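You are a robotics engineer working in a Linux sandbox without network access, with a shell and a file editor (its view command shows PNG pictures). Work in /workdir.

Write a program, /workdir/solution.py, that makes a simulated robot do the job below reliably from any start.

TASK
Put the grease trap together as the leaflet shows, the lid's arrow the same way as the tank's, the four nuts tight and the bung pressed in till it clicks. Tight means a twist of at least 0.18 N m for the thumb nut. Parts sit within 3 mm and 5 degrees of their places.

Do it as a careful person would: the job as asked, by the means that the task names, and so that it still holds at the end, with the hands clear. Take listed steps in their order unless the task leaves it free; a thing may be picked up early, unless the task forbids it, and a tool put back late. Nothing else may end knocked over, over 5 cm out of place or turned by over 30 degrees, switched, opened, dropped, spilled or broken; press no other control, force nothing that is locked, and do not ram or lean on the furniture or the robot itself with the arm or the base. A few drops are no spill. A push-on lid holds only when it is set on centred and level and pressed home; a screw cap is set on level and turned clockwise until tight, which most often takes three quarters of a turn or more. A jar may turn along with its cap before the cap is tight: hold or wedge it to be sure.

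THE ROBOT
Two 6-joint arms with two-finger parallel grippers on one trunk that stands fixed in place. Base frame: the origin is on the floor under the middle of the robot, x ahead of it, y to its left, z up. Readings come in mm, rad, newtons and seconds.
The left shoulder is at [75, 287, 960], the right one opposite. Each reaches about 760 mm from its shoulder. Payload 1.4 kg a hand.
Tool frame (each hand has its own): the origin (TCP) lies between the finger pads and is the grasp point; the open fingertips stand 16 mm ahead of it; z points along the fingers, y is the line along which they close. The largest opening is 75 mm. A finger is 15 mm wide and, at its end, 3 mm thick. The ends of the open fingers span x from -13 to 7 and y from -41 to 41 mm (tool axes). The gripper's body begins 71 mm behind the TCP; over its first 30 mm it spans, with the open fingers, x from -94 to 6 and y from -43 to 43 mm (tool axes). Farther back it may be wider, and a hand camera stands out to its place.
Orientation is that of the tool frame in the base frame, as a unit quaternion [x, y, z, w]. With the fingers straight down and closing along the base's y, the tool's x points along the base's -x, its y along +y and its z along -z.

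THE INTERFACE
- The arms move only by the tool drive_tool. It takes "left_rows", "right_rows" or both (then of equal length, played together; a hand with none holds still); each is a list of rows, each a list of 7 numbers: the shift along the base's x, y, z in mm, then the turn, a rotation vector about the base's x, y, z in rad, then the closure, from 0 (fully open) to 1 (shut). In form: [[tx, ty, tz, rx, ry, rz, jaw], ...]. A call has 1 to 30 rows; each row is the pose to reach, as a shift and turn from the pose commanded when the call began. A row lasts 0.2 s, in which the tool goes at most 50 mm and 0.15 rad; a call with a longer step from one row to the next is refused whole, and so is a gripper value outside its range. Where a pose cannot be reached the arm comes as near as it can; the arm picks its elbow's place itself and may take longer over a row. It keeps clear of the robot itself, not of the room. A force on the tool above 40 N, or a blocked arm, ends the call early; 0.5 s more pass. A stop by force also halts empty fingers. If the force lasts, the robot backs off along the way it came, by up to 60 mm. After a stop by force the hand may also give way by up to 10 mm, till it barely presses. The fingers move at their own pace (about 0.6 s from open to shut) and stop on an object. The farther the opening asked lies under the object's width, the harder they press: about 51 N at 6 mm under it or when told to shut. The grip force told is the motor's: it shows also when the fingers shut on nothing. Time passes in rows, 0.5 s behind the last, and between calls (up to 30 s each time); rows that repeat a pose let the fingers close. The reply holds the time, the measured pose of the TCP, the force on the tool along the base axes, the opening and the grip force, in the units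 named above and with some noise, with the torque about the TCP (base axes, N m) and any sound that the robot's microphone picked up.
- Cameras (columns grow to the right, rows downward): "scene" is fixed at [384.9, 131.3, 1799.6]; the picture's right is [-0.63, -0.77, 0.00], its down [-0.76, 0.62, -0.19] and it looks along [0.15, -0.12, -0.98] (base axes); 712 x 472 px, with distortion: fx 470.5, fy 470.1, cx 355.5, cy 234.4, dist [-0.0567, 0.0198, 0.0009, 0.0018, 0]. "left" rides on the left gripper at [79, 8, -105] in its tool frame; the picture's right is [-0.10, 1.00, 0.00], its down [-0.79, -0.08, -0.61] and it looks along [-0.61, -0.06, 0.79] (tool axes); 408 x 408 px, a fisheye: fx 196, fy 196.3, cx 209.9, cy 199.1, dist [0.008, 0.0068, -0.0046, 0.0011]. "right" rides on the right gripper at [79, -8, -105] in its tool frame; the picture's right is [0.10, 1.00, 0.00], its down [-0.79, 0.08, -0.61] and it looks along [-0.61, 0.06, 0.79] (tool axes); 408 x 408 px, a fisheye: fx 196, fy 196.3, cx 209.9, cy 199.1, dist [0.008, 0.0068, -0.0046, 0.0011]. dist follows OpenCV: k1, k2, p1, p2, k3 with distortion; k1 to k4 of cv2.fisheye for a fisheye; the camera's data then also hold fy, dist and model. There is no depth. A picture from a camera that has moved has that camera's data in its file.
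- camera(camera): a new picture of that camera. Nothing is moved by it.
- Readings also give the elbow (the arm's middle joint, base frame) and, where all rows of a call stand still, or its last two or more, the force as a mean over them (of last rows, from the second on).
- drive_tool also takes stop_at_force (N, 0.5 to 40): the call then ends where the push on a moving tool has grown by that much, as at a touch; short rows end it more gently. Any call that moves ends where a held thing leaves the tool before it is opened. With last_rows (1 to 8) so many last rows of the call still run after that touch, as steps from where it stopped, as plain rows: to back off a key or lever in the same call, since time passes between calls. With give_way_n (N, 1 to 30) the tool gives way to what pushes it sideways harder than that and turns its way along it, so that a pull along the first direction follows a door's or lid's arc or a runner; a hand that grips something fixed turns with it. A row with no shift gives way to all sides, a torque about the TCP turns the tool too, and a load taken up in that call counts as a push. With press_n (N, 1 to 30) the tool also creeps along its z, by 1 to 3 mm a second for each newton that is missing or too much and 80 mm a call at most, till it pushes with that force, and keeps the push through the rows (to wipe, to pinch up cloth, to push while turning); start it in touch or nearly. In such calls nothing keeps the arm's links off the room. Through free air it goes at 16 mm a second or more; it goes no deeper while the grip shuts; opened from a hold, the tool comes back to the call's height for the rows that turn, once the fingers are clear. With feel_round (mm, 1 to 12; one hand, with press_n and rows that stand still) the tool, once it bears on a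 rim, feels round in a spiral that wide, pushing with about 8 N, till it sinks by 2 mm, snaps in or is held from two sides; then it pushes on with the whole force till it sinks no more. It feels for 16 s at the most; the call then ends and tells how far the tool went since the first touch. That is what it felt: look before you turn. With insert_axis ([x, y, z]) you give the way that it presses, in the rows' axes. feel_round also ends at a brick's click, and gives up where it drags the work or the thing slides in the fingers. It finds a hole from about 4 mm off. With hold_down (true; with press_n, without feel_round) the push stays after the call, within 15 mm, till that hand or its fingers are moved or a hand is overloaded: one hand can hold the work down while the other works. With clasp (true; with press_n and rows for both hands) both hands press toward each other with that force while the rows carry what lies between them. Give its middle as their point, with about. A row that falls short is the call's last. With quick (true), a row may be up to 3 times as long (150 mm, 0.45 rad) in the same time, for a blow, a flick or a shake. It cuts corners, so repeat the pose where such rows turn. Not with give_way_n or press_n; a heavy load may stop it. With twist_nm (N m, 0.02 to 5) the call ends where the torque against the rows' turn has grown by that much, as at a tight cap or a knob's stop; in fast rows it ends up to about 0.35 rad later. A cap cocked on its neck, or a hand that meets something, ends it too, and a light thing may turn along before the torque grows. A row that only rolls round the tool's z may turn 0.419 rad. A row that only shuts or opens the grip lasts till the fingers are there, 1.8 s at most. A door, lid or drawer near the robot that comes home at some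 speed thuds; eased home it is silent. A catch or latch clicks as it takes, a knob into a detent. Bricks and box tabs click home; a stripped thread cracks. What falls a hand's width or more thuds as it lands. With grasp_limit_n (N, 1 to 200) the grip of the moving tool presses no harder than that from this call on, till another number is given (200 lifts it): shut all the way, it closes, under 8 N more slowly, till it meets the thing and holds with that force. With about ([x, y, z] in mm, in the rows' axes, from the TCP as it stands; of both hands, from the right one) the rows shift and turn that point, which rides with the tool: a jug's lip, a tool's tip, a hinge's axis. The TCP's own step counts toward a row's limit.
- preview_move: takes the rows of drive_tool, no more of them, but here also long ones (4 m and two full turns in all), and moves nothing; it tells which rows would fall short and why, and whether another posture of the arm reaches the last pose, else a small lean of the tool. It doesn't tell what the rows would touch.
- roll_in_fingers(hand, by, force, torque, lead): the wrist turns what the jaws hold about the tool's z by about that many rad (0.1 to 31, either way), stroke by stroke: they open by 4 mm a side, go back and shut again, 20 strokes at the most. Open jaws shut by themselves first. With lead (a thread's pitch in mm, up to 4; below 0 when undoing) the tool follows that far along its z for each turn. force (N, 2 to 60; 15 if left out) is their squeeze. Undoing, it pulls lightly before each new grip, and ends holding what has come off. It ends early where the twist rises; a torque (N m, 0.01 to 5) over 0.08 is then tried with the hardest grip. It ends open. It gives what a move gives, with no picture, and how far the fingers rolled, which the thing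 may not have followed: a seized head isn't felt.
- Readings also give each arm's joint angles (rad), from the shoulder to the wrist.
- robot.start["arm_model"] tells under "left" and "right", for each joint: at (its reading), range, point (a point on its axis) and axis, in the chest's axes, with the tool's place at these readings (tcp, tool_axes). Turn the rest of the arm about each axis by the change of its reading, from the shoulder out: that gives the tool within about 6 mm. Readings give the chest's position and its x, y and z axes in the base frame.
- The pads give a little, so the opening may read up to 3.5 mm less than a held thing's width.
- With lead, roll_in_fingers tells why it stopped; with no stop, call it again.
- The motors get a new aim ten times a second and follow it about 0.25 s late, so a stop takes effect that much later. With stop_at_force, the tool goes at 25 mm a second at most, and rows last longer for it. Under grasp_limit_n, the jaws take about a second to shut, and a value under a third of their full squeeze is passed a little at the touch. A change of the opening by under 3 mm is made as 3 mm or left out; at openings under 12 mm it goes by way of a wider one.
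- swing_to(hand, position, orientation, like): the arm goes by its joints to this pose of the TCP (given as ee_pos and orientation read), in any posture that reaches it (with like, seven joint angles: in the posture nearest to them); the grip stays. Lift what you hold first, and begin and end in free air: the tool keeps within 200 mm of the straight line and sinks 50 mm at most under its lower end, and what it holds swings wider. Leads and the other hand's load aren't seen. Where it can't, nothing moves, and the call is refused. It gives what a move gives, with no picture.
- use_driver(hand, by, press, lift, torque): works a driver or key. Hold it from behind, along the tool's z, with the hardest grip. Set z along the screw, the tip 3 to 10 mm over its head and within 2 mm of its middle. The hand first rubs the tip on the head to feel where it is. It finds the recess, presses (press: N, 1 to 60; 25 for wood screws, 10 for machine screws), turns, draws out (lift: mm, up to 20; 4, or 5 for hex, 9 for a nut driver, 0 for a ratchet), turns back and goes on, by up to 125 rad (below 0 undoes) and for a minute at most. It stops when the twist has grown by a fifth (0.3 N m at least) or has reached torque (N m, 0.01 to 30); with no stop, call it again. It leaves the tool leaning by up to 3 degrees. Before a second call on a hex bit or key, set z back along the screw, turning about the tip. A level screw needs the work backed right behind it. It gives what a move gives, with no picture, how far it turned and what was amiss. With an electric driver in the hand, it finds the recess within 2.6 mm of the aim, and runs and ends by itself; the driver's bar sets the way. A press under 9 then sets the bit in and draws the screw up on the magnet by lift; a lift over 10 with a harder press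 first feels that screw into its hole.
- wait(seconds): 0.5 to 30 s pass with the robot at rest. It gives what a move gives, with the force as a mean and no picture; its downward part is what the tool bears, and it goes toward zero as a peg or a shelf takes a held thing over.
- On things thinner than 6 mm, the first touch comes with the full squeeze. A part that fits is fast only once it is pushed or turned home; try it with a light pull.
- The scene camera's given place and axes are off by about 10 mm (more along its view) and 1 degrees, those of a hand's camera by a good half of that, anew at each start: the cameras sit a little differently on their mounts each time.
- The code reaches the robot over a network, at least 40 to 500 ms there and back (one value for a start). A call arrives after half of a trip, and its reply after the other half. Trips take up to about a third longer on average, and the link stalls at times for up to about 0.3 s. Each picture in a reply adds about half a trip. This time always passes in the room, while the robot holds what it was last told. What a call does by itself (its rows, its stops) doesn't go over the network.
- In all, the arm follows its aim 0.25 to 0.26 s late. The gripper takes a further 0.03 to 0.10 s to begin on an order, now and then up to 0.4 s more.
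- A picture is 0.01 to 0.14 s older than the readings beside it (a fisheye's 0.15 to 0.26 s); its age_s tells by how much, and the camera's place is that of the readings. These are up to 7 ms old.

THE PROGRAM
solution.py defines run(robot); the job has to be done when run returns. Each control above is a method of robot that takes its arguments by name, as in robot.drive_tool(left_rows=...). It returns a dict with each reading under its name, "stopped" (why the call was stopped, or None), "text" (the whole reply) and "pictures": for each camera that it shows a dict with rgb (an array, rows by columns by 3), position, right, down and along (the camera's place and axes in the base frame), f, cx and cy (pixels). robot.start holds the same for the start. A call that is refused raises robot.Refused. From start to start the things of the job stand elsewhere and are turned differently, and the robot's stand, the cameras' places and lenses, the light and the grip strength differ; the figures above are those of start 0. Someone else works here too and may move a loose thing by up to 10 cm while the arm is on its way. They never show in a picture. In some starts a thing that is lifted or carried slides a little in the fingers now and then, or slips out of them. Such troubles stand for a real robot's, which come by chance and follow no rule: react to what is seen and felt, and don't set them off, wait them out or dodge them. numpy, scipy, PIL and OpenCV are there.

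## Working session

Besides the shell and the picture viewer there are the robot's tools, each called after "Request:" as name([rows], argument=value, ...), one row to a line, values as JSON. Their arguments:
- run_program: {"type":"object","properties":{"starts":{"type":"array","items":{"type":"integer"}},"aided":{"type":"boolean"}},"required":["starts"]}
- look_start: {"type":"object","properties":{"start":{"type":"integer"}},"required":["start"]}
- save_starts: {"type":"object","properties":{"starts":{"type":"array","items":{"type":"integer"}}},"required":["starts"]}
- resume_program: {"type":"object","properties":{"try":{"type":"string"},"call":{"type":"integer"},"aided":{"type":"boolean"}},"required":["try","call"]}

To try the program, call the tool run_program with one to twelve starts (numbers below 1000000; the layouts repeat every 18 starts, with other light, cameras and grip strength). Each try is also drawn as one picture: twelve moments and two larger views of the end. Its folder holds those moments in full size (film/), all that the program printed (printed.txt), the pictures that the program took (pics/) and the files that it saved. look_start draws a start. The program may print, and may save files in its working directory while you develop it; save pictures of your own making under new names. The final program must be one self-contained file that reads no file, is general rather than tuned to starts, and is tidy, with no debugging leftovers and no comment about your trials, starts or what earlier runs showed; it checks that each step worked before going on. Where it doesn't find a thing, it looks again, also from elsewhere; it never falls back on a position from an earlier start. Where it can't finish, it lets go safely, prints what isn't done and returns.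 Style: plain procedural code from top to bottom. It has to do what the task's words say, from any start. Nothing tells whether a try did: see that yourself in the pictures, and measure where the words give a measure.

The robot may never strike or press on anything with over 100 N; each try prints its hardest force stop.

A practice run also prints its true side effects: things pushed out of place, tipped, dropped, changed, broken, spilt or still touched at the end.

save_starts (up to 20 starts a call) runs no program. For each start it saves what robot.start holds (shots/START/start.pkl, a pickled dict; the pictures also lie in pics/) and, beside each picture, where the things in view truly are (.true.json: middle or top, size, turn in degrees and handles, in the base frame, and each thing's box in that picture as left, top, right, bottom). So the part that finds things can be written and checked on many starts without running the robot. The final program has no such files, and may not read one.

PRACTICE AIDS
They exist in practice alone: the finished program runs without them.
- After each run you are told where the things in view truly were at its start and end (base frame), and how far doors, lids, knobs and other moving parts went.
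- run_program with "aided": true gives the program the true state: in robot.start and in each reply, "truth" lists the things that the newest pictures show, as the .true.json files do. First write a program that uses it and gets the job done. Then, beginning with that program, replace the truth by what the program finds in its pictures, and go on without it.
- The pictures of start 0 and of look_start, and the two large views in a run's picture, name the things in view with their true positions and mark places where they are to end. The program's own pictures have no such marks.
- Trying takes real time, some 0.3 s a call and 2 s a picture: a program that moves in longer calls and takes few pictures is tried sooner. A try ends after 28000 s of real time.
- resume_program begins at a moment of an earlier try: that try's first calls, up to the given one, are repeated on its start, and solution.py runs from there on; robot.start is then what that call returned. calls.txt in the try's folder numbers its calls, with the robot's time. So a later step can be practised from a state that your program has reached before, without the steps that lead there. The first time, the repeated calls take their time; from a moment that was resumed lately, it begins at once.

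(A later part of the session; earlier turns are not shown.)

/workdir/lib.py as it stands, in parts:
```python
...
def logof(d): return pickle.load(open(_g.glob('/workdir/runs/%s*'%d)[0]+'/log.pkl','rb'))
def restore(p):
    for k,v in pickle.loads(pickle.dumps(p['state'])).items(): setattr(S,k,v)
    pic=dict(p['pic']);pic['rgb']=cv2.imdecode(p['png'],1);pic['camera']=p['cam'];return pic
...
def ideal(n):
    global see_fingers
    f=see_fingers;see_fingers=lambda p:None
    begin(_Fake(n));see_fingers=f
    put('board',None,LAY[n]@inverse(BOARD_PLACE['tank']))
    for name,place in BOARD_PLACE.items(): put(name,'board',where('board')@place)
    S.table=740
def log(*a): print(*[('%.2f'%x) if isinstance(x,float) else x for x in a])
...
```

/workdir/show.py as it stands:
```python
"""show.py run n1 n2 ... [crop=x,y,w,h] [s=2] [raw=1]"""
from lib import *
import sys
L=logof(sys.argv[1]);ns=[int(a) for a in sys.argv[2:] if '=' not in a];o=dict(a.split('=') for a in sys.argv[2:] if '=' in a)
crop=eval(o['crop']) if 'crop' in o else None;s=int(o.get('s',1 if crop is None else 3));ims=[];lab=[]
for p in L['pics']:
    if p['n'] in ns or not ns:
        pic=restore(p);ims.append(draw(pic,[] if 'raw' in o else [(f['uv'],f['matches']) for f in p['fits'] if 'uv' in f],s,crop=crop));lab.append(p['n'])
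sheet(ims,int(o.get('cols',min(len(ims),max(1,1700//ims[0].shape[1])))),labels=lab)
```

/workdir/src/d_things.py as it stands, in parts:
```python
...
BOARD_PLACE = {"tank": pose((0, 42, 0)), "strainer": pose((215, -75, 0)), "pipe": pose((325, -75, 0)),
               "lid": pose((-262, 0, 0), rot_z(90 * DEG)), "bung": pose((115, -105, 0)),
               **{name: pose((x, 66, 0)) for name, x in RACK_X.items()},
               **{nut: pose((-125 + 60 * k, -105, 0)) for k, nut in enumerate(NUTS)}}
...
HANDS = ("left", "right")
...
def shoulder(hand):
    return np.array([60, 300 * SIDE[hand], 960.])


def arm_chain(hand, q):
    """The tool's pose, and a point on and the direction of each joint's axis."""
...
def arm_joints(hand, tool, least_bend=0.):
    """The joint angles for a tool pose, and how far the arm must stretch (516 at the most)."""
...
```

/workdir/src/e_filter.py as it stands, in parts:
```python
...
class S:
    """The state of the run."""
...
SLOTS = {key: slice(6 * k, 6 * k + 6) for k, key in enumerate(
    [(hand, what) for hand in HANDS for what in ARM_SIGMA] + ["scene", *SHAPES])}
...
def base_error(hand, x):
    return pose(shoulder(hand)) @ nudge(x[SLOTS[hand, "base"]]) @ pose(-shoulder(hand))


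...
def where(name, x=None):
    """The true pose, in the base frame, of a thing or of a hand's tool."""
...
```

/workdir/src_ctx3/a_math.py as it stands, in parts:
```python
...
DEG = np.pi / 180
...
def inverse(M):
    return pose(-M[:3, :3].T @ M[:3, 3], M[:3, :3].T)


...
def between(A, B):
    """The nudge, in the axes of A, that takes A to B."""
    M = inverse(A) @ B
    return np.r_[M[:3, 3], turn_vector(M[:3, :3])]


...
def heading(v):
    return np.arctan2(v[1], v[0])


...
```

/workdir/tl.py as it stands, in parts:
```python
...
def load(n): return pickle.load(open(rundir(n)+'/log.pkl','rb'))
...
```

View /workdir/shots/14/pics/000_scene.png

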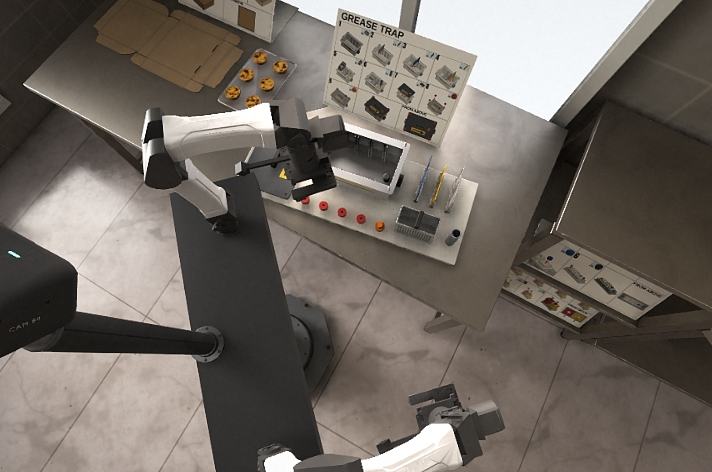

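```bash
cd /workdir && python3 -c "
import json
for t in json.load(open('shots/14/pics/000_scene.true.json'))['things']: print(t)
" | cut -c1-250; python3 - <<'E'
exec(open('/workdir/lib.py').read())
np.set_printoptions(precision=0,suppress=True,linewidth=200)
for n in range(18):
    ideal(n)
    s=where('screen')[:3,3]; 
    print(n,'tank',where('tank')[:3,3],round(heading(where('tank')[:3,0])/DEG),'screen',s,'dL',round(np.linalg.norm((s-shoulder('left'))[:2])),'dR',round(np.linalg.norm((s-shoulder('right'))[:2])), 'lid',where('lid')[:2,3])
E
```

```text
{'name': 'grease trap tank', 'centre': [472.0, 393.0, 818.0], 'size': [264.0, 172.0, 132.0], 'yaw': -37.0, 'tilt': 0, 'foot_top_z': [752.0, 884.0], 'box': [327, 123, 410, 201]}
{'name': 'perforated screen', 'centre': [719.0, 240.0, 797.0], 'size': [3.0, 122.0, 90.0], 'yaw': -37.0, 'tilt': 0, 'foot_top_z': [752.0, 842.0], 'box': [446, 166, 465, 213]}
{'name': 'arched baffle', 'centre': [638.0, 299.0, 798.0], 'size': [3.0, 122.0, 92.0], 'yaw': -37.0, 'tilt': 0, 'foot_top_z': [752.0, 844.0], 'box': [414, 155, 432, 203]}
{'name': 'low weir', 'centre': [679.0, 270.0, 788.0], 'size': [3.0, 122.0, 72.0], 'yaw': -37.0, 'tilt': 0, 'foot_top_z': [752.0, 824.0], 'box': [430, 164, 447, 208]}
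{'name': 'crumb strainer', 'centre': [575.0, 171.0, 798.0], 'size': [58.0, 116.0, 92.0], 'yaw': 53.0, 'tilt': 0, 'foot_top_z': [752.0, 844.0], 'box': [393, 205, 441, 245]}
{'name': 'outlet pipe', 'centre': [663.0, 106.0, 792.0], 'size': [28.0, 28.0, 80.0], 'yaw': -37.0, 'tilt': 0, 'foot_top_z': [752.0, 832.0], 'box': [445, 229, 462, 246]}
{'name': 'trap lid', 'centre': [236.0, 516.0, 768.0], 'size': [244.0, 172.0, 32.0], 'yaw': 53.0, 'tilt': 0, 'foot_top_z': [752.0, 784.0], 'box': [246, 123, 295, 200]}
{'name': 'thumb nut', 'centre': [284.0, 350.0, 761.0], 'size': [28.0, 28.0, 18.0], 'yaw': -37.0, 'tilt': 0, 'foot_top_z': [752.0, 770.0], 'box': [301, 197, 310, 204]}
{'name': 'thumb nut', 'centre': [332.0, 314.0, 761.0], 'size': [28.0, 28.0, 18.0], 'yaw': -37.0, 'tilt': 0, 'foot_top_z': [752.0, 770.0], 'box': [318, 201, 329, 211]}
{'name': 'thumb nut', 'centre': [380.0, 278.0, 761.0], 'size': [28.0, 28.0, 18.0], 'yaw': -37.0, 'tilt': 0, 'foot_top_z': [752.0, 770.0], 'box': [338, 207, 347, 218]}
{'name': 'thumb nut', 'centre': [428.0, 242.0, 761.0], 'size': [28.0, 28.0, 18.0], 'yaw': -37.0, 'tilt': 0, 'foot_top_z': [752.0, 770.0], 'box': [356, 214, 366, 224]}
{'name': 'inspection bung', 'centre': [476.0, 207.0, 765.0], 'size': [30.0, 30.0, 24.0], 'yaw': -37.0, 'tilt': 0, 'foot_top_z': [753.0, 777.0], 'box': [375, 221, 385, 231]}
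{'name': 'white parts board', 'centre': [447.0, 360.0, 754.0], 'size': [720.0, 280.0, 28.0], 'yaw': -37.0, 'tilt': 0, 'foot_top_z': [740.0, 768.0], 'box': [237, 147, 478, 266]}
0 tank [565. -80. 752.] -93 screen [ 574. -371.  752.] dL 845 dR 519 lid [537. 184.]
1 tank [463. 373. 752.] -46 screen [682. 181. 752.] dL 633 dR 786 lid [251. 532.]
2 tank [470. 382. 752.] -41 screen [705. 210. 752.] dL 651 dR 822 lid [245. 522.]
3 tank [480. 370. 752.] -51 screen [681. 160. 752.] dL 637 dR 773 lid [282. 547.]
4 tank [446. 362. 752.] -46 screen [665. 170. 752.] dL 619 dR 766 lid [234. 521.]
5 tank [561. -44. 752.] -90 screen [ 585. -334.  752.] dL 823 dR 526 lid [519. 218.]
6 tank [584. -67. 752.] -95 screen [ 583. -358.  752.] dL 840 dR 526 lid [565. 198.]
7 tank [451. 395. 752.] -43 screen [679. 215. 752.] dL 625 dR 805 lid [231. 543.]
8 tank [491. 412. 752.] -50 screen [696. 205. 752.] dL 643 dR 812 lid [290. 586.]
9 tank [569. -61. 752.] -93 screen [ 578. -352.  752.] dL 832 dR 520 lid [541. 203.]
10 tank [462. 369. 752.] -41 screen [697. 197. 752.] dL 645 dR 808 lid [237. 509.]
11 tank [445. -15. 752.] -87 screen [ 484. -303.  752.] dL 738 dR 424 lid [389. 244.]
12 tank [466. 373. 752.] -50 screen [671. 166. 752.] dL 625 dR 768 lid [265. 547.]
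13 tank [452. 374. 752.] -43 screen [680. 194. 752.] dL 629 dR 793 lid [232. 522.]
14 tank [472. 393. 752.] -37 screen [718. 238. 752.] dL 661 dR 850 lid [237. 517.]
15 tank [451. 365. 752.] -46 screen [670. 173. 752.] dL 623 dR 772 lid [239. 524.]
16 tank [489. 391. 752.] -48 screen [701. 192. 752.] dL 650 dR 808 lid [282. 558.]
17 tank [450. 365. 752.] -42 screen [682. 189. 752.] dL 631 dR 791 lid [227. 509.]
```

```bash
cd /workdir && cat > s26.py <<'E'
exec(open('/workdir/lib.py').read())
import glob,pickle
np.set_printoptions(precision=0,suppress=True,linewidth=200)
rows=[]
for d in sorted(glob.glob('runs/0*/log.pkl')):
    try: L=pickle.load(open(d,'rb'))
    except Exception as e: continue
    for c in L['calls']:
        o=c['out']
        if o.get('stopped'): print(d,c['n'],o['stopped'][:100], len(c['k'].get('left_rows',c['k'].get('right_rows',[]))))
    # lags from picture states
    for p in L['pics']:
        st=p['state']
        if 'aim' not in st or 'q' not in st: continue
        for h in HANDS:
            try:
                q=st['q'][h]; a=st['aim'][h]
                b=between(arm_chain(h,q)[0],a); lag=arm_joints(h,a)[0]-q
            except Exception: continue
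            rows.append((np.linalg.norm(b[:3]),np.linalg.norm(b[3:]),d[5:16],p['n'],lag*1e3))
rows.sort(key=lambda r:-r[0])
for r in rows[:25]: print('%.0f %.3f'%r[:2],*r[2:])
E
python3 s26.py; cat s25.py
```

```text
exec(open('lib.py').read())
np.set_printoptions(precision=0,suppress=True,linewidth=200)
def skew(g,lean,yaw):
    p=apply(g,PAD); return pose(p,rot_z(yaw))@pose(-p)@tipped(g,lean)
for n in (14,2,1):
  for name,gone in (('screen',()),('weir',('screen','baffle'))):
    ideal(n)
    for g in gone: put(g,'tank',where('tank')@pose((SLOT_X[g],0,18)))
    W=where(name);sc=obstacles(name);G=where('tank')@pose((SLOT_X[name],0,18));H=PLATE_HEIGHT[name]
    print('start',n,name,'  cells: least yaw at lean 4 / room / fall')
    for y,d in ((-15,15),(-30,15),(-38,15),(-45,15),(-52,15)):
        row=[]
        for t in range(25,71,5):
            g=grip_at((0,y,H-d),t*DEG,90*DEG)
            for yaw in range(0,41):
                T=W@skew(g,-4*DEG,-yaw*DEG)
                if min(reach_margin('left',T),reach_margin('left',raised(T,20))+3)>=0: break
            fall=next((h for h in range(0,120,3) if hand_room(raised(G@g,h),14,sc)>3),99)
            row.append('%2d:%3d/%3d/%2d'%(t,yaw,hand_room(T,22+.4*yaw,sc),fall))
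        print('  y',y,'d',d,*row)Traceback (most recent call last):
  File "/workdir/s26.py", line 8, in <module>
    for c in L['calls']:
             ~^^^^^^^^^
TypeError: list indices must be integers or slices, not str
```

```bash
cd /workdir && sed -i 's/    for c in L\[.calls.\]:/    if not isinstance(L,dict): continue\n    for c in L["calls"]:/' s26.py && python3 s26.py; time python3 s25.py
```

```text
runs/014_start1/log.pkl 36 the arm has no room for the strokes 0
runs/014_start1/log.pkl 38 the grip shut on nothing 0
runs/014_start1/log.pkl 40 the jaws are shut, and hold nothing 0
runs/017_start11/log.pkl 184 stopped in row 5 (left hand): it sank and bears again, or is held from two sides; the commanded pose 5
runs/018_start11/log.pkl 225 stopped in row 5 (left hand): it sank and bears again, or is held from two sides; the commanded pose 5
runs/028_start14/log.pkl 51 stopped in row 7 (left hand): the held thing left the tool; the commanded pose is now the measured o 7
runs/028_start14/log.pkl 53 stopped in row 5 (left hand): the held thing left the tool; the commanded pose is now the measured o 20
runs/031_start14/log.pkl 33 stopped in row 2 (left hand): the arm was blocked; the commanded pose is now the measured one 2
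101 0.393 028_start6/ 45 [ 15.  -5.  60. 331. -62.  -3.]
97 0.377 029_start6/ 48 [ 16.   1.  56. 318. -44.   0.]
93 0.368 027_start6/ 57 [ 20.   9.  45. 310. -62.  10.]
91 0.350 028_start6/ 43 [ 17.  -5.  53. 296. -61.   4.]
88 0.337 029_start6/ 46 [ 31.  -4.  50. 279. -88.  11.]
88 0.204 026_start11 338 [ -8. 157.  78. -33. -18.   4.]
86 0.325 027_start6/ 55 [ 32.  -4.  48. 273. -76.  19.]
80 0.216 031_start14 32 [  16.  -59.  -30. -112.  -44.   29.]
79 0.291 029_start6/ 44 [ 32. -11.  50. 238. -88.  17.]
78 0.224 031_start14 30 [  16.  -50.  -29. -130.  -42.   33.]
76 0.286 027_start6/ 53 [ 22.  -7.  45. 243. -60.  21.]
76 0.187 026_start11 336 [ -9. 121.  83. -17. -21.  -4.]
73 0.293 028_start6/ 41 [ 17.  10.  17. 260. -62.   9.]
71 0.096 026_start11 334 [   3.  127.   62. -100.  -37.   -9.]
68 0.260 028_start6/ 39 [ 18.  -6.  37. 228. -32.   9.]
67 0.252 027_start6/ 51 [ 28.  -2.  35. 208. -71.  17.]
66 0.176 031_start14 28 [ 14. -43. -36. -83. -38.  27.]
66 0.239 029_start6/ 42 [ 29. -13.  45. 198. -62.  14.]
64 0.243 027_start6/ 49 [  33.    6.   25.  182. -113.   22.]
63 0.223 028_start6/ 25 [  43.  -10.   35.  164. -104.   26.]
63 0.219 029_start6/ 26 [ 44.  -9.  32. 171. -84.  27.]
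62 0.208 029_start6/ 28 [ 44. -15.  46. 155. -79.  35.]
60 0.212 027_start6/ 47 [ 41.  -9.  35. 165. -86.  26.]
60 0.082 026_start11 332 [  5. 107.  54. -85. -32.  -2.]
58 0.201 027_start6/ 33 [ 43.  -5.  22. 154. -91.  35.]
start 14 screen   cells: least yaw at lean 4 / room / fall
  y -15 d 15 25: 40/ 18/ 0 30: 40/ 17/ 0 35: 40/ 14/ 0 40: 40/  2/ 0 45: 32/ -8/ 0 50: 20/-11/ 0 55: 14/-20/ 3 60:  9/-25/ 6 65:  6/-19/12 70:  3/-12/15
  y -30 d 15 25: 40/ 18/ 0 30: 40/ 17/ 0 35: 40/ 14/ 3 40: 40/  2/ 3 45: 27/ -5/ 9 50: 18/ -9/ 9 55: 12/-11/12 60:  8/-13/15 65:  5/-15/18 70:  3/-11/21
  y -38 d 15 25: 40/ 18/ 9 30: 40/ 17/ 9 35: 40/ 14/15 40: 40/  2/15 45: 25/ -3/15 50: 16/ -1/18 55: 11/ -2/18 60:  7/ -7/18 65:  4/ -7/21 70:  2/ -8/24
  y -45 d 15 25: 40/ 18/21 30: 40/ 17/21 35: 40/ 14/24 40: 40/  2/24 45: 23/ -2/24 50: 15/  0/24 55: 10/ -1/21 60:  7/  0/24 65:  4/  0/24 70:  2/ -1/24
  y -52 d 15 25: 40/ 18/27 30: 40/ 17/27 35: 40/ 14/30 40: 36/  2/30 45: 22/  1/30 50: 14/  8/27 55: 10/  3/27 60:  6/  6/27 65:  4/  6/27 70:  2/  5/27
start 14 weir   cells: least yaw at lean 4 / room / fall
  y -15 d 15 25: 40/  8/ 0 30: 40/  0/ 0 35: 20/ -2/ 0 40:  8/ -7/ 6 45:  2/-11/ 9 50:  0/-19/18 55:  0/-19/21 60:  0/-27/24 65:  0/-28/30 70:  0/-30/33
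  y -30 d 15 25: 40/  8/ 9 30: 40/  8/15 35: 14/  0/21 40:  5/ -6/21 45:  0/ -7/27 50:  0/ -8/27 55:  0/-12/30 60:  0/-12/33 65:  0/-13/36 70:  0/-15/39
  y -38 d 15 25: 40/ 12/27 30: 30/ 17/27 35: 11/  4/33 40:  4/  0/33 45:  0/ -4/33 50:  0/ -5/36 55:  0/ -4/36 60:  0/ -4/36 65:  0/ -5/39 70:  0/ -7/42
  y -45 d 15 25: 40/ 15/39 30: 25/ 10/39 35:  9/  3/42 40:  2/  0/42 45:  0/  2/42 50:  0/  1/42 55:  0/  2/39 60:  0/ -2/42 65:  0/ -6/42 70:  0/ -5/42
  y -52 d 15 25: 40/ 16/45 30: 20/ 14/45 35:  7/ 10/48 40:  1/  6/48 45:  0/  6/48 50:  0/  7/45 55:  0/  3/45 60:  0/ -2/45 65:  0/ -6/45 70:  0/ -5/45
start 2 screen   cells: least yaw at lean 4 / room / fall
  y -15 d 15 25: 40/ 18/ 0 30: 40/ 17/ 0 35: 40/ 14/ 0 40: 40/  2/ 0 45: 22/ -6/ 0 50: 14/-11/ 0 55:  8/-15/ 3 60:  4/-15/ 6 65:  2/-11/12 70:  0/ -5/15
  y -30 d 15 25: 40/ 18/ 0 30: 40/ 17/ 0 35: 40/ 14/ 3 40: 33/  1/ 3 45: 18/  0/ 9 50: 11/ -2/ 9 55:  6/ -7/12 60:  3/-13/15 65:  1/ -8/18 70:  0/ -5/21
  y -38 d 15 25: 40/ 18/ 9 30: 40/ 17/ 9 35: 40/ 14/15 40: 29/  0/15 45: 17/  0/15 50: 10/ -1/18 55:  6/ -1/18 60:  3/ -5/18 65:  0/ -5/21 70:  0/ -5/24
  y -45 d 15 25: 40/ 18/21 30: 40/ 17/21 35: 40/ 14/24 40: 26/  0/24 45: 15/  8/24 50:  9/  5/24 55:  5/  0/21 60:  2/  1/24 65:  0/  1/24 70:  0/  0/24
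  y -52 d 15 25: 40/ 18/27 30: 40/ 17/27 35: 40/ 14/30 40: 24/  6/30 45: 14/ 10/30 50:  8/  9/27 55:  4/  7/27 60:  2/  8/27 65:  0/  8/27 70:  0/  6/27
start 2 weir   cells: least yaw at lean 4 / room / fall
  y -15 d 15 25: 40/  8/ 0 30: 32/ 15/ 0 35: 10/ -3/ 0 40:  1/ -7/ 6 45:  0/-10/ 9 50:  0/-19/18 55:  0/-19/21 60:  0/-27/24 65:  0/-28/30 70:  0/-30/33
  y -30 d 15 25: 40/  8/ 9 30: 18/  8/15 35:  5/  2/21 40:  0/ -4/21 45:  0/ -7/27 50:  0/ -8/27 55:  0/-12/30 60:  0/-12/33 65:  0/-13/36 70:  0/-15/39
  y -38 d 15 25: 40/ 12/27 30: 14/  8/27 35:  3/  2/33 40:  0/  0/33 45:  0/ -4/33 50:  0/ -5/36 55:  0/ -4/36 60:  0/ -4/36 65:  0/ -5/39 70:  0/ -7/42
  y -45 d 15 25: 40/ 15/39 30: 11/  9/39 35:  1/  6/42 40:  0/  0/42 45:  0/  2/42 50:  0/  1/42 55:  0/  2/39 60:  0/ -2/42 65:  0/ -6/42 70:  0/ -5/42
  y -52 d 15 25: 38/ 19/45 30:  8/ 14/45 35:  0/ 10/48 40:  0/  6/48 45:  0/  6/48 50:  0/  7/45 55:  0/  3/45 60:  0/ -2/45 65:  0/ -6/45 70:  0/ -5/45
start 1 screen   cells: least yaw at lean 4 / room / fall
  y -15 d 15 25: 40/ 18/ 0 30: 40/ 17/ 0 35: 40/ 14/ 0 40: 19/  0/ 0 45:  9/  0/ 0 50:  3/-11/ 0 55:  0/ -6/ 3 60:  0/ -6/ 6 65:  0/ -6/12 70:  0/ -5/15
  y -30 d 15 25: 40/ 18/ 0 30: 40/ 17/ 0 35: 32/ 12/ 3 40: 14/  8/ 3 45:  6/  1/ 9 50:  2/ -1/ 9 55:  0/ -4/12 60:  0/ -6/15 65:  0/ -6/18 70:  0/ -5/21
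  y -38 d 15 25: 40/ 18/ 9 30: 40/ 17/ 9 35: 26/ 12/15 40: 12/ 13/15 45:  5/  9/15 50:  1/  3/18 55:  0/ -1/18 60:  0/ -4/18 65:  0/ -5/21 70:  0/ -5/24
  y -45 d 15 25: 40/ 18/21 30: 40/ 17/21 35: 23/ 12/24 40: 10/ 13/24 45:  4/ 10/24 50:  0/  9/24 55:  0/  2/21 60:  0/  2/24 65:  0/  1/24 70:  0/  0/24
  y -52 d 15 25: 40/ 18/27 30: 40/ 17/27 35: 20/ 12/30 40:  9/ 19/30 45:  3/ 15/30 50:  0/  9/27 55:  0/  9/27 60:  0/  9/27 65:  0/  8/27 70:  0/  6/27
start 1 weir   cells: least yaw at lean 4 / room / fall
  y -15 d 15 25: 40/  8/ 0 30:  5/  7/ 0 35:  0/ -5/ 0 40:  0/ -7/ 6 45:  0/-10/ 9 50:  0/-19/18 55:  0/-19/21 60:  0/-27/24 65:  0/-28/30 70:  0/-30/33
  y -30 d 15 25: 15/ 19/ 9 30:  0/  7/15 35:  0/  2/21 40:  0/ -4/21 45:  0/ -7/27 50:  0/ -8/27 55:  0/-12/30 60:  0/-12/33 65:  0/-13/36 70:  0/-15/39
  y -38 d 15 25:  8/ 19/27 30:  0/  8/27 35:  0/  2/33 40:  0/  0/33 45:  0/ -4/33 50:  0/ -5/36 55:  0/ -4/36 60:  0/ -4/36 65:  0/ -5/39 70:  0/ -7/42
  y -45 d 15 25:  3/ 19/39 30:  0/ 14/39 35:  0/  7/42 40:  0/  0/42 45:  0/  2/42 50:  0/  1/42 55:  0/  2/39 60:  0/ -2/42 65:  0/ -6/42 70:  0/ -5/42
  y -52 d 15 25:  0/ 19/45 30:  0/ 14/45 35:  0/ 10/48 40:  0/  6/48 45:  0/  6/48 50:  0/  7/45 55:  0/  3/45 60:  0/ -2/45 65:  0/ -6/45 70:  0/ -5/45
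real	0m4.526s
user	0m4.237s
sys	0m0.149s
```

```bash
cd /workdir && python3 - <<'E'
exec(open('/workdir/lib.py').read())
np.set_printoptions(precision=3,suppress=True,linewidth=200)
L=logof('031_start14')
for p in L['pics']:
    restore(p); print(p['n'],S.q['left'],arm_joints('left',S.aim['left']), arm_joints('left',S.read['left'])[1])
for c in L['calls'][-3:]:
    print(c['n'],np.array(c['k']['left_rows'])); print(c['out']['text'][:1500])
E
```

```text
20 [0.105 1.199 0.769 0.439 1.84  1.101] (array([0.109, 1.195, 0.764, 0.44 , 1.839, 1.11 ]), np.float64(498.65562785729486)) 498.33151749271696
22 [0.11  1.199 0.763 0.441 1.837 1.103] (array([0.123, 1.177, 0.762, 0.407, 1.82 , 1.129]), np.float64(498.79585686220054)) 498.8213950778355
24 [0.107 1.197 0.743 0.49  1.841 1.103] (array([0.114, 1.167, 0.732, 0.44 , 1.821, 1.123]), np.float64(500.69876762682844)) 500.12336189808957
26 [0.107 1.186 0.764 0.479 1.843 1.104] (array([0.121, 1.157, 0.749, 0.408, 1.808, 1.128]), np.float64(499.63310300990656)) 498.9711704880434
28 [0.107 1.191 0.752 0.487 1.842 1.103] (array([0.121, 1.148, 0.716, 0.404, 1.803, 1.13 ]), np.float64(501.70881748187765)) 499.5404102312961
30 [0.107 1.189 0.738 0.497 1.842 1.105] (array([0.123, 1.139, 0.709, 0.367, 1.8  , 1.138]), np.float64(502.11367039266787)) 500.57971729723886
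32 [0.108 1.193 0.726 0.509 1.843 1.104] (array([0.123, 1.134, 0.696, 0.398, 1.798, 1.133]), np.float64(502.8849002698056)) 500.85808961186785
29 [[ 7.853 -2.811 15.753 -0.014 -0.053  0.001  1.   ]
 [ 7.853 -2.811 15.753 -0.014 -0.053  0.001  1.   ]]
time_s: 39.5
left_ee_pos: [718.6, 235.7, 832.0]
left_orientation: [-0.486, 0.792, -0.094, 0.358]
left_contact_force: [8.2, 1.1, -4.6]
left_wrist_torque: [0.25, 0.38, 0.02]
left_opening: 15.8
left_finger_force: 10.5
left_joint angles: [0.108, 1.189, 0.0, 0.738, 0.496, 1.841, 1.105]
left_elbow: [323.1, 271.8, 1058.0]
right_ee_pos: [397.0, -303.4, 883.8]
right_orientation: [-0.001, 1.0, -0.004, 0.001]
right_contact_force: [0.3, -0.7, 0.6]
right_wrist_torque: [0.03, -0.01, 0.01]
right_opening: 75.0
right_finger_force: 0.1
right_joint angles: [-0.005, 0.466, 0.0, 1.632, 1.042, 1.58, -0.005]
right_elbow: [198.9, -300.8, 1195.9]
left joints allow a turn about the tool's z of: [0.349, -0.873]
chest position: [-0.1, -0.0, 959.9]
chest axes: [[1.0, 0.0, 0.0], [0.0, 1.0, -0.0001], [0.0, 0.0001, 1.0]]
31 [[-2.634 -0.124  3.37   0.004  0.013 -0.005  1.   ]
 [-2.634 -0.124  3.37   0.004  0.013 -0.005  1.   ]]
time_s: 41.0
left_ee_pos: [718.2, 235.8, 832.3]
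left_orientation: [-0.485, 0.793, -0.093, 0.357]
left_contact_force: [-1.4, 1.6, -4.4]
left_wrist_torque: [0.16, 0.17, 0.0]
left_opening: 15.4
left_finger_force: 8.8
left_joint angles: [0.108, 1.192, 0.0, 0.726, 0.51, 1.843, 1.105]
left_elbow: [323.8, 272.1, 1056.9]
right_ee_pos: [397.0, -303.5, 883.8]
right_orientation: [-0.001, 1.0, -0.004, 0.001]
right_contact_force: [-0.1, -1.1, -0.2]
right_wrist_torque: [0.03, -0.02, 0.03]
right_opening: 75.0
right_finger_force: 0.0
right_joint angles: [-0.005, 0.466, 0.0, 1.632, 1.042, 1.58, -0.005]
right_elbow: [198.9, -300.8, 1195.9]
left joints allow a turn about the tool's z of: [0.349, -0.873]
chest position: [-0.1, -0.0, 959.9]
chest axes: [[1.0, 0.0, 0.0], [0.0, 1.0, -0.0001], [0.0, 0.0001, 1.0]]
33 [[ 2.61  -0.794  3.284 -0.008 -0.022  0.002  1.   ]
 [ 2.61  -0.794  3.284 -0.008 -0.022  0.002  1.   ]]
time_s: 43.0
left_ee_pos: [712.5, 239.3, 829.5]
left_orientation: [-0.485, 0.797, -0.08, 0.352]
left_contact_force: [4.8, -0.4, 0.4]
left_wrist_torque: [0.18, 0.2, -0.05]
left_opening: 13.3
left_finger_force: 11.7
left_joint angles: [0.106, 1.182, 0.0, 0.747, 0.522, 1.855, 1.096]
left_elbow: [323.0, 272.1, 1059.8]
right_ee_pos: [397.0, -303.7, 883.9]
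right_orientation: [-0.001, 1.0, -0.004, 0.001]
right_contact_force: [0.5, 0.3, -0.2]
right_wrist_torque: [0.03, -0.01, 0.0]
right_opening: 75.0
right_finger_force: 0.0
right_joint angles: [-0.005, 0.466, 0.0, 1.632, 1.042, 1.58, -0.007]
right_elbow: [198.9, -300.8, 1195.9]
left joints allow a turn about the tool's z of: [0.524, -0.873]
chest position: [-0.2, -0.1, 959.9]
chest axes: [[1.0, 0.0, 0.0001], [0.0, 1.0, 0.0], [-0.0001, 0.0, 1.0]]
stops so far: 1
stopped in row 2 (left hand): the arm was blocked; the commanded pose is now the measured one
```

```bash
cd /workdir && python3 - <<'E'
exec(open('/workdir/lib.py').read())
np.set_printoptions(precision=1,suppress=True,linewidth=200)
import glob
for r in ('027_start14','028_start14','029_start14','030_start14','030_start1','029_start6'):
    L=logof(r)
    for p in (L['pics'][1],L['pics'][4],L['pics'][-1]):
        restore(p)
        if not hasattr(S,'parent') or 'board' not in S.parent: continue
        B=inverse(base_error('left',S.x))@where('board')@BOARD_PLACE['screen']
        print(r,p['n'],B[:3,3],'d %.0f'%np.linalg.norm((B[:3,3]-shoulder('left'))[:2]),'up',B[:2,2]/DEG,'off',S.x[SLOTS['left','offset']]/DEG,'tool',S.x[SLOTS['left','tool']][:3], 'sag',S.x[SLOTS['left','sag']]*1e3)
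E
python3 show.py 030_start14 s=1 cols=4
```

```text
027_start14 4 [715.8 242.2 756.3] d 658 up [0.2 0.2] off [ 0.6 -2.6 -0.  -0.3  0.3  1.8] tool [ 0.1 -0.1 -0. ] sag [ 0.  -0.7 -0.  -0.1  0.   0. ]
027_start14 12 [732.3 245.1 754.7] d 675 up [-0.1  0.4] off [-0.9 -0.6 -0.9 -2.2 -0.7  0.4] tool [-0.7 -0.   0.3] sag [ 0.   0.5  0.4  0.7 -1.6  0. ]
027_start14 56 [729.8 242.5 748.2] d 672 up [0.4 0.5] off [-0.7 -0.1 -0.6 -2.3 -0.8  0.4] tool [-0.4  0.8 -0. ] sag [ 0.   0.7 -0.3  3.2  0.3 -0. ]
028_start14 4 [715.9 242.3 756.3] d 658 up [0.2 0.2] off [ 0.5 -2.6 -0.  -0.3  0.3  1.8] tool [ 0.1 -0.1 -0. ] sag [ 0.  -0.7 -0.  -0.1  0.   0. ]
028_start14 10 [730.1 241.  752.9] d 673 up [0.2 0.2] off [-0.6 -0.6 -0.6 -2.  -0.9  0.2] tool [-0.5 -0.1  0.5] sag [ 0.   0.4 -0.4 -0.3 -1.   0. ]
028_start14 57 [732.3 238.6 753.4] d 675 up [0.3 0. ] off [ 0.   1.7 -2.3 -0.8 -0.3  0.7] tool [-0.2 -0.7  1. ] sag [ 0.  -1.8 -0.9  7.8  1.4  0. ]
029_start14 4 [715.7 242.8 756.3] d 658 up [0.2 0.2] off [ 0.5 -2.6 -0.  -0.3  0.4  1.9] tool [ 0.1 -0.1 -0. ] sag [ 0.  -0.7 -0.  -0.1  0.   0. ]
029_start14 10 [729.4 243.  752.4] d 672 up [ 0.2 -0.1] off [-0.3 -0.2 -0.8 -1.8 -0.4  0.5] tool [ 0.1 -0.2 -0. ] sag [ 0.   0.2 -0.6 -0.7 -0.7  0. ]
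029_start14 82 [728.1 238.2 744.5] d 671 up [0.9 0.5] off [-0.3  0.5 -2.3 -1.3 -1.   1.2] tool [ 1.2 -1.8  1.7] sag [ 0.   0.8  1.9 -0.7 -4.2  0. ]
030_start14 4 [715.7 242.  756. ] d 658 up [0.2 0.2] off [ 0.5 -2.5 -0.  -0.3  0.3  1.9] tool [ 0.1 -0.1 -0. ] sag [ 0.  -0.7 -0.  -0.1  0.   0. ]
030_start14 10 [732.3 236.  749.2] d 675 up [0.2 0.4] off [-0.2 -0.1 -0.3 -2.9 -0.9  0.7] tool [-0.7  0.   0.4] sag [ 0.   0.3  0.2  0.5 -1.6  0. ]
030_start14 48 [729.  241.6 739.6] d 672 up [1.  0.1] off [-0.5  0.3  0.3 -3.6 -0.5  0.5] tool [-1.  -0.8 -1.3] sag [ 0.   0.7  0.6  3.6 -2.9  0. ]
030_start1 4 [715.7 242.  756. ] d 658 up [0.2 0.2] off [ 0.5 -2.5 -0.  -0.3  0.3  1.9] tool [ 0.1 -0.1 -0. ] sag [ 0.  -0.7 -0.  -0.1  0.   0. ]
030_start1 10 [732.3 236.  749.2] d 675 up [0.2 0.4] off [-0.2 -0.1 -0.3 -2.9 -0.9  0.7] tool [-0.7  0.   0.4] sag [ 0.   0.3  0.2  0.5 -1.6  0. ]
030_start1 48 [729.  241.6 739.6] d 672 up [1.  0.1] off [-0.5  0.3  0.3 -3.6 -0.5  0.5] tool [-1.  -0.8 -1.3] sag [ 0.   0.7  0.6  3.6 -2.9  0. ]
029_start6 5 [ 580.2 -364.8  750. ] d 844 up [-0.1 -0.1] off [ 0.4  0.1  0.4  0.8 -1.6 -0.7] tool [ 0.  0. -0.] sag [0.  0.1 0.3 0.3 0.  0. ]
029_start6 11 [ 579.3 -362.7  746. ] d 842 up [0.5 0.2] off [-0.8  0.3 -0.3  1.2 -3.2 -1.8] tool [ 0.3 -0.3 -1.1] sag [0.  1.3 0.5 1.6 0.2 0. ]
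029_start6 207 [ 573.9 -375.1  749.9] d 848 up [0.6 0.8] off [-0.2  2.1 -4.9  3.3 -4.1 -1.8] tool [-0.5 -0.9  3. ] sag [ 0.   0.7  4.6 -1.6 -3.4  0. ]
```

View /workdir/v/a.png

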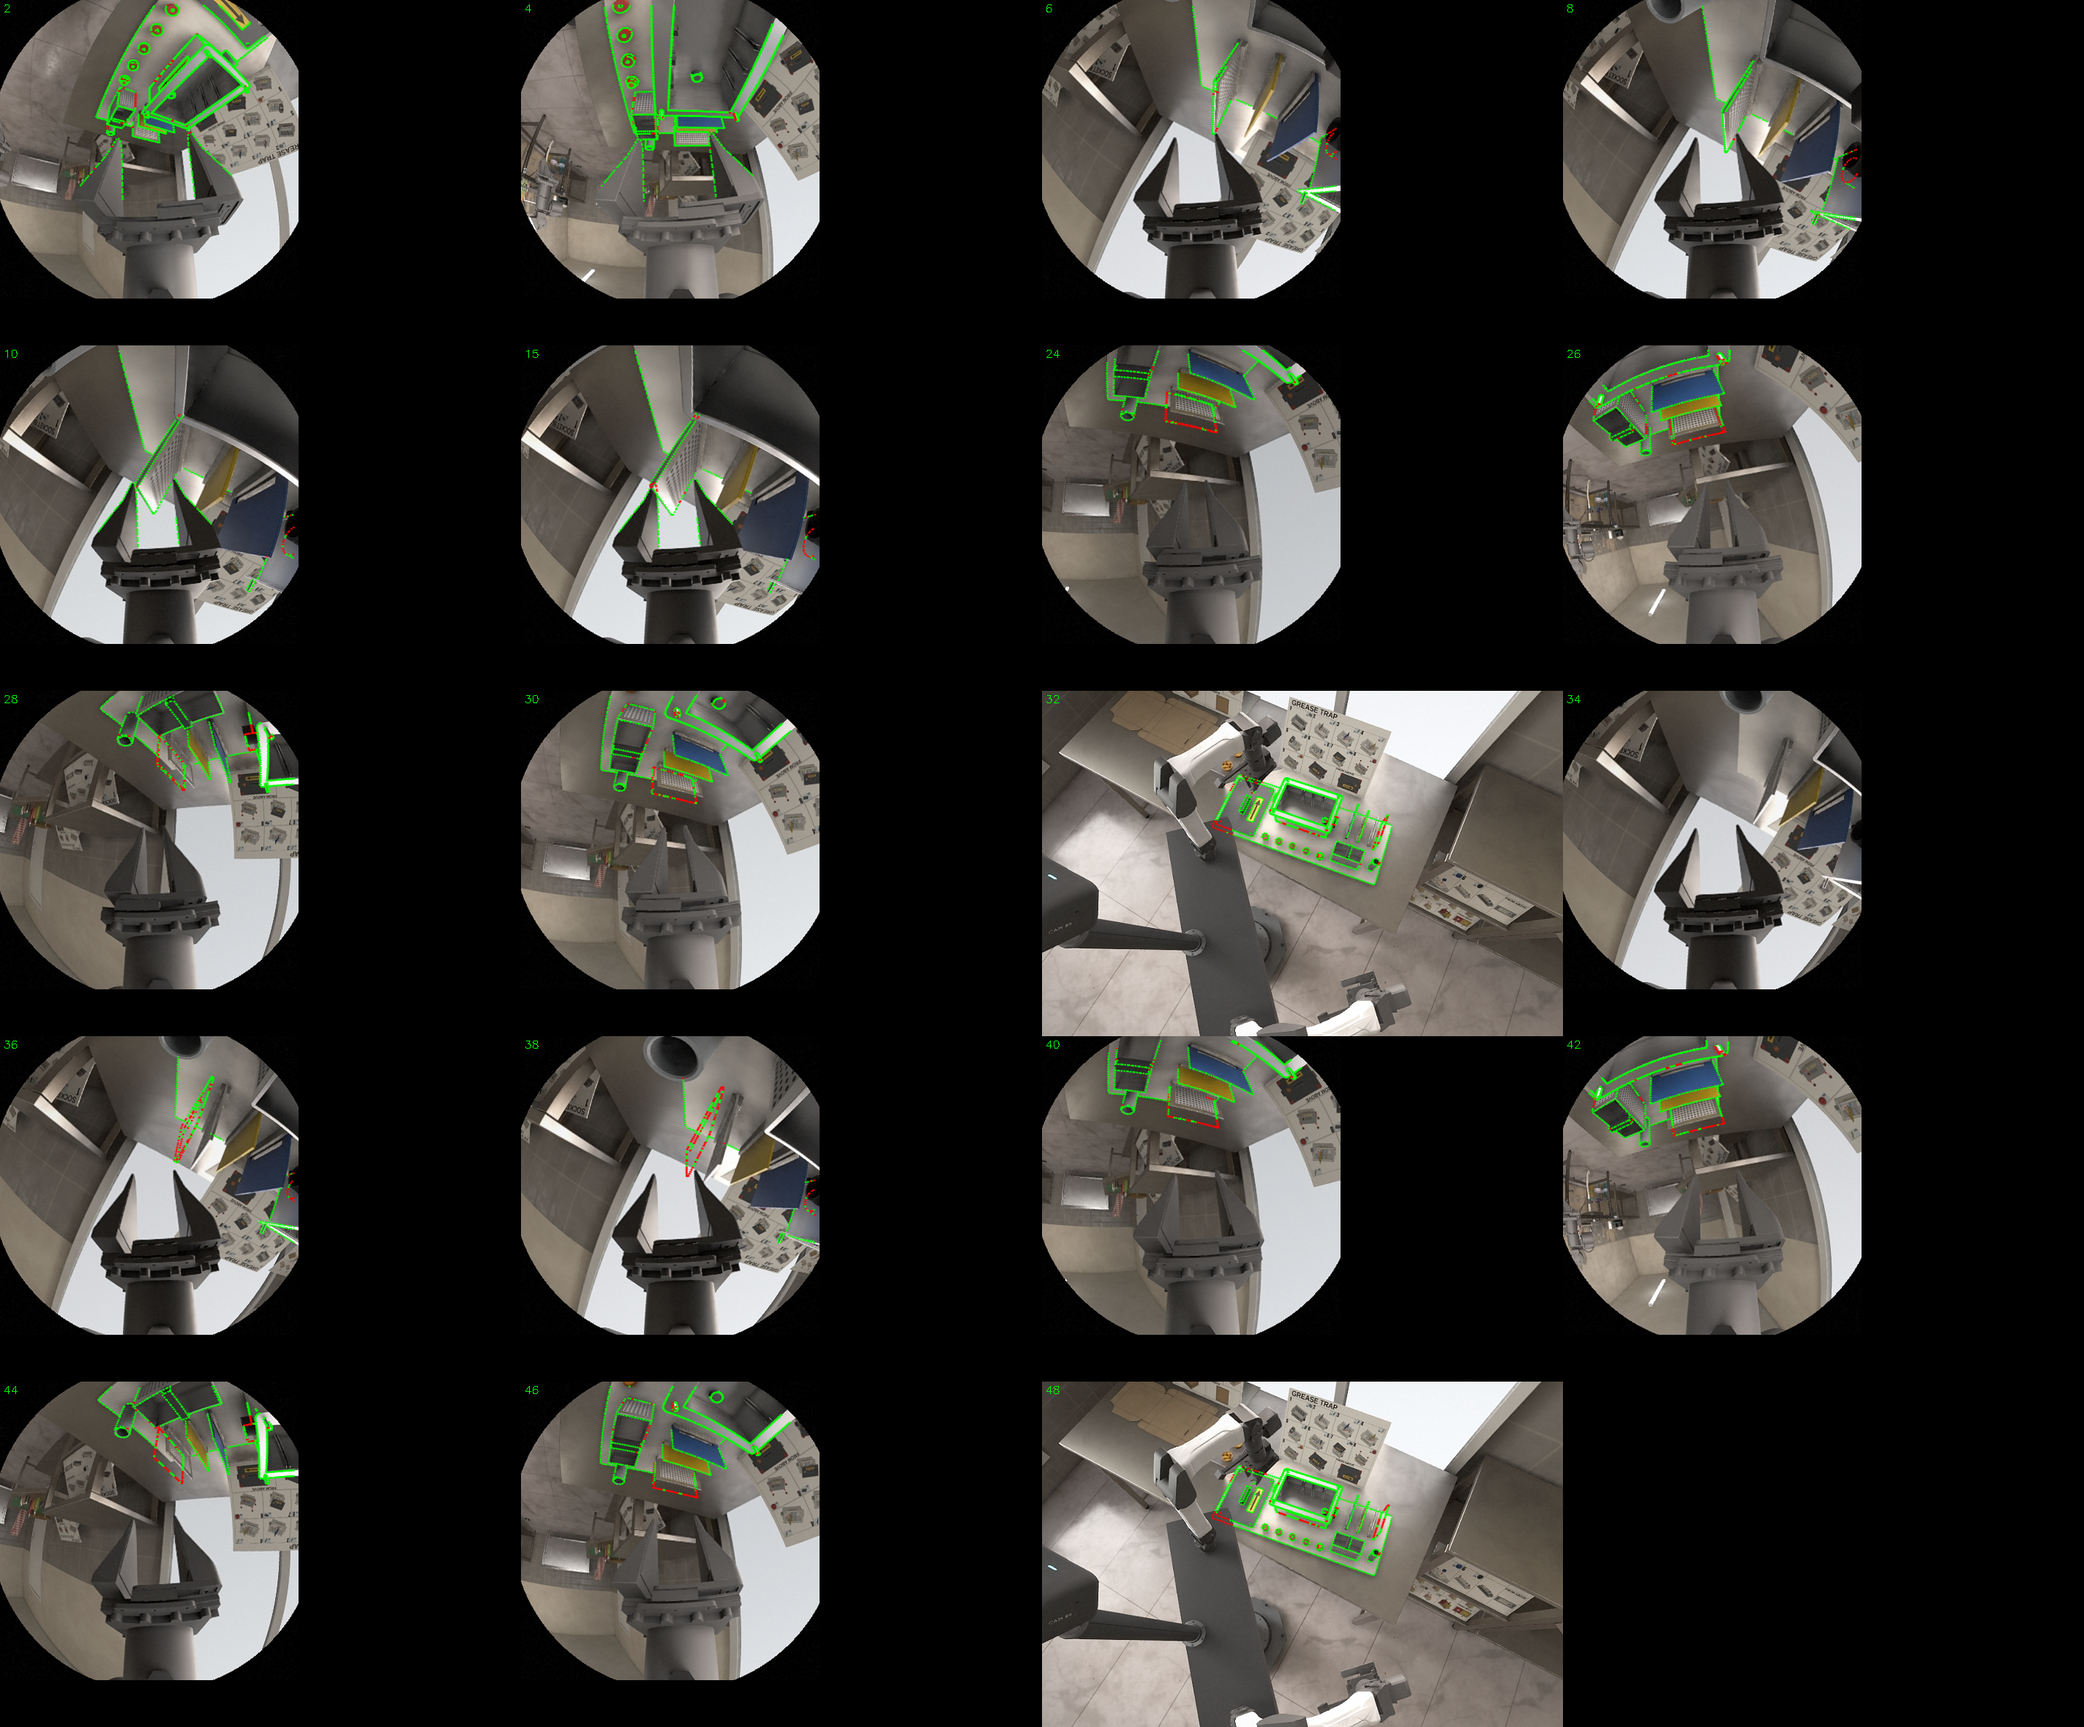

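```bash
cd /workdir && python3 - <<'E'
exec(open('/workdir/lib.py').read())
np.set_printoptions(precision=1,suppress=True,linewidth=200)
import glob
for r in ('027_start14','028_start14','029_start14','030_start14','030_start1','031_start14'):
    L=pickle.load(open('runs/%s/log.pkl'%r,'rb'))
    out=[]
    for p in L['pics']:
        for t in p['truth'] or []:
            if 'screen' in t['name']:
                s=(t['centre'],t['tilt'],t.get('foot_top_z'),t['size'])
                if not out or out[-1][1]!=s: out.append((p['n'],s))
    print(r,*out,sep='\n   ')
    print(open('runs/%s/printed.txt'%r).read()[-600:])
E
grep -n "plan\|closed in\|shut\|lifted" runs/029_start14/dev.txt runs/028_start14/dev.txt | cut -c1-250
```

```text
027_start14
   (2, ([719.0, 240.0, 797.0], 0, [752.0, 842.0], [3.0, 122.0, 90.0]))
   (8, ([716.0, 241.0, 797.0], 4, [752.0, 842.0], [3.0, 122.0, 90.0]))
   (12, ([717.0, 241.0, 797.0], 4, [752.0, 842.0], [3.0, 122.0, 90.0]))
 has moved
screen: the screen has moved
screen: the screen does not slide into its slot
clearing the hands: the left arm does not reach [645. 312. 832.]
clearing the hands: the left arm does not reach [645. 312. 832.]
clearing the hands: the left arm does not reach [645. 312. 832.]
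clearing the hands: the left arm does not reach [645. 312. 832.]
clearing the hands: the left arm does not reach [645. 312. 832.]
Not done: screen, baffle, weir, strainer, pipe, lid, far left nut, sliding the tank's left end back, far right nut, sliding the tank's right end back, near right nut, near left nut, bung

028_start14
   (2, ([719.0, 240.0, 797.0], 0, [752.0, 842.0], [3.0, 122.0, 90.0]))
   (16, ([717.0, 241.0, 797.0], 4, [752.0, 842.0], [3.0, 122.0, 90.0]))
   (57, ([718.0, 239.0, 797.0], 0, [752.0, 842.0], [3.0, 122.0, 90.0]))
screen: the fingers do not get round the screen
screen: the screen has moved
screen: the screen has moved
screen: the left arm was stopped: stopped in row 7 (left hand): the held thing left the tool; the commanded pose is now the measured one
screen: the left arm was stopped: stopped in row 5 (left hand): the held thing left the tool; the commanded pose is now the measured one
Not done: screen, baffle, weir, strainer, pipe, lid, far left nut, sliding the tank's left end back, far right nut, sliding the tank's right end back, near right nut, near left nut, bung

029_start14
   (2, ([719.0, 240.0, 797.0], 0, [752.0, 842.0], [3.0, 122.0, 90.0]))
   (47, ([716.0, 242.0, 797.0], 6, [752.0, 843.0], [3.0, 122.0, 90.0]))
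   (49, ([434.0, 410.0, 927.0], 4, [877.0, 976.0], [3.0, 122.0, 90.0]))
   (50, ([434.0, 410.0, 926.0], 4, [877.0, 976.0], [3.0, 122.0, 90.0]))
   (52, ([428.0, 406.0, 919.0], 4, [870.0, 968.0], [3.0, 122.0, 90.0]))
   (57, ([432.0, 405.0, 922.0], 3, [873.0, 970.0], [3.0, 122.0, 90.0]))
   (62, ([433.0, 405.0, 924.0], 3, [875.0, 972.0], [3.0, 122.0, 90.0]))
   (64, ([438.0, 412.0, 892.0], 6, [841.0, 944.0], [3.0, 122.0, 90.0]))
   (67, ([435.0, 404.0, 941.0], 3, [892.0, 989.0], [3.0, 122.0, 90.0]))
   (70, ([429.0, 405.0, 913.0], 4, [864.0, 962.0], [3.0, 122.0, 90.0]))
   (75, ([431.0, 404.0, 917.0], 3, [869.0, 965.0], [3.0, 122.0, 90.0]))
   (80, ([433.0, 405.0, 924.0], 2, [877.0, 972.0], [3.0, 122.0, 90.0]))
   (82, ([437.0, 408.0, 902.0], 8, [849.0, 955.0], [3.0, 122.0, 90.0]))
screen: the fingers do not get round the screen
screen: the screen does not enter its slot
screen: the screen does not enter its slot
EXC SystemExit()

030_start14
   (2, ([719.0, 240.0, 797.0], 0, [752.0, 842.0], [3.0, 122.0, 90.0]))
   (24, ([716.0, 241.0, 797.0], 4, [752.0, 842.0], [3.0, 122.0, 90.0]))
screen: the screen is not in the fingers
screen: the screen is not to be seen
screen: the screen is not to be seen
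EXC SystemExit()

030_start1
   (2, ([682.0, 182.0, 797.0], 0, [752.0, 842.0], [3.0, 122.0, 90.0]))
   (25, ([675.0, 183.0, 803.0], 10, [753.0, 854.0], [3.0, 122.0, 90.0]))
   (27, ([445.0, 404.0, 945.0], 22, [881.0, 1010.0], [3.0, 122.0, 90.0]))
   (30, ([444.0, 405.0, 911.0], 22, [846.0, 975.0], [3.0, 122.0, 90.0]))
   (34, ([449.0, 407.0, 910.0], 23, [845.0, 975.0], [3.0, 122.0, 90.0]))
   (40, ([454.0, 407.0, 892.0], 27, [824.0, 960.0], [3.0, 122.0, 90.0]))
   (42, ([453.0, 406.0, 891.0], 29, [822.0, 960.0], [3.0, 122.0, 90.0]))
   (45, ([449.0, 409.0, 924.0], 33, [853.0, 995.0], [3.0, 122.0, 90.0]))
   (48, ([447.0, 409.0, 896.0], 32, [825.0, 967.0], [3.0, 122.0, 90.0]))
   (50, ([452.0, 410.0, 901.0], 34, [830.0, 973.0], [3.0, 122.0, 90.0]))
   (56, ([441.0, 404.0, 878.0], 38, [805.0, 951.0], [3.0, 122.0, 90.0]))
screen: the screen does not enter its slot
screen: the screen does not enter its slot
EXC SystemExit()

031_start14
   (20, ([721.0, 238.0, 797.0], 4, [752.0, 842.0], [3.0, 122.0, 90.0]))
   (22, ([720.0, 239.0, 797.0], 3, [752.0, 842.0], [3.0, 122.0, 90.0]))
   (24, ([718.0, 240.0, 797.0], 2, [752.0, 842.0], [3.0, 122.0, 90.0]))
   (26, ([717.0, 240.0, 797.0], 3, [752.0, 842.0], [3.0, 122.0, 90.0]))
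   (30, ([718.0, 240.0, 801.0], 2, [756.0, 847.0], [3.0, 122.0, 90.0]))
   (32, ([718.0, 240.0, 802.0], 3, [757.0, 847.0], [3.0, 122.0, 90.0]))
EXC Trouble('the left arm was stopped: stopped in row 2 (left hand): the arm was blocked; the commanded pose is now the measured one')

runs/029_start14/dev.txt:7:[0] plan screen -12.18 left -8.00 [  0. -51.  69.] 65.00 leave reach/room [67, 96] -1.10
runs/029_start14/dev.txt:56:[29] closed in [8.7 1.8 2.6 0.2 0.1 0.5]
runs/029_start14/dev.txt:59:[31] plan screen -25.46 left -12.00 [  0. -51.  69.] 65.00 leave reach/room [90, 110] -1.10
runs/029_start14/dev.txt:74:[44] closed in [ 1.3 -0.3  0.6  0.1 -0.  -0. ]
runs/029_start14/dev.txt:75:[45] shut F [ 1.1 -2.2 -0.8] T [-14.  30.  89.] open 4.00 grip 54.10 lag [ -4.  -14.5 -11.2 -12.7 -16.5 -11.9]
runs/029_start14/dev.txt:76:[46] lifted F [11.3 -2.4 -8.8] T [ 9. 12. 93.] open 3.40 grip 53.90 lag [ 18.6 -58.4 -24.5  82.    4.5 -41.7]
runs/028_start14/dev.txt:7:[0] plan screen -15.15 left -21.00 [  0. -15.  62.] 35.00 leave reach/room [159, 153] 5.60
runs/028_start14/dev.txt:55:[27] closed in [ 5.5  5.4  2.8  1.4 -0.8  0. ]
runs/028_start14/dev.txt:58:[29] plan screen -37.56 left -24.00 [  0. -30.  70.] 40.00 leave reach/room [163, 150] 2.00
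runs/028_start14/dev.txt:70:[33] plan screen 4.99 left -3.00 [ 0. 15. 77.] 40.00 leave reach/room [174, 139] 9.70
runs/028_start14/dev.txt:80:[37] plan screen -28.11 left -24.00 [ 0. 15. 77.] 40.00 leave reach/room [173, 139] 9.70
runs/028_start14/dev.txt:96:[49] closed in [ 0.6  1.3  0.7 -0.5 -0.   0.3]
runs/028_start14/dev.txt:97:[50] shut F [ 2.4 -0.2  0. ] T [24. 27. -3.] open 10.00 grip 9.70 lag [ -4.  -17.2   2.    0.8  -5.7  16.4]
```

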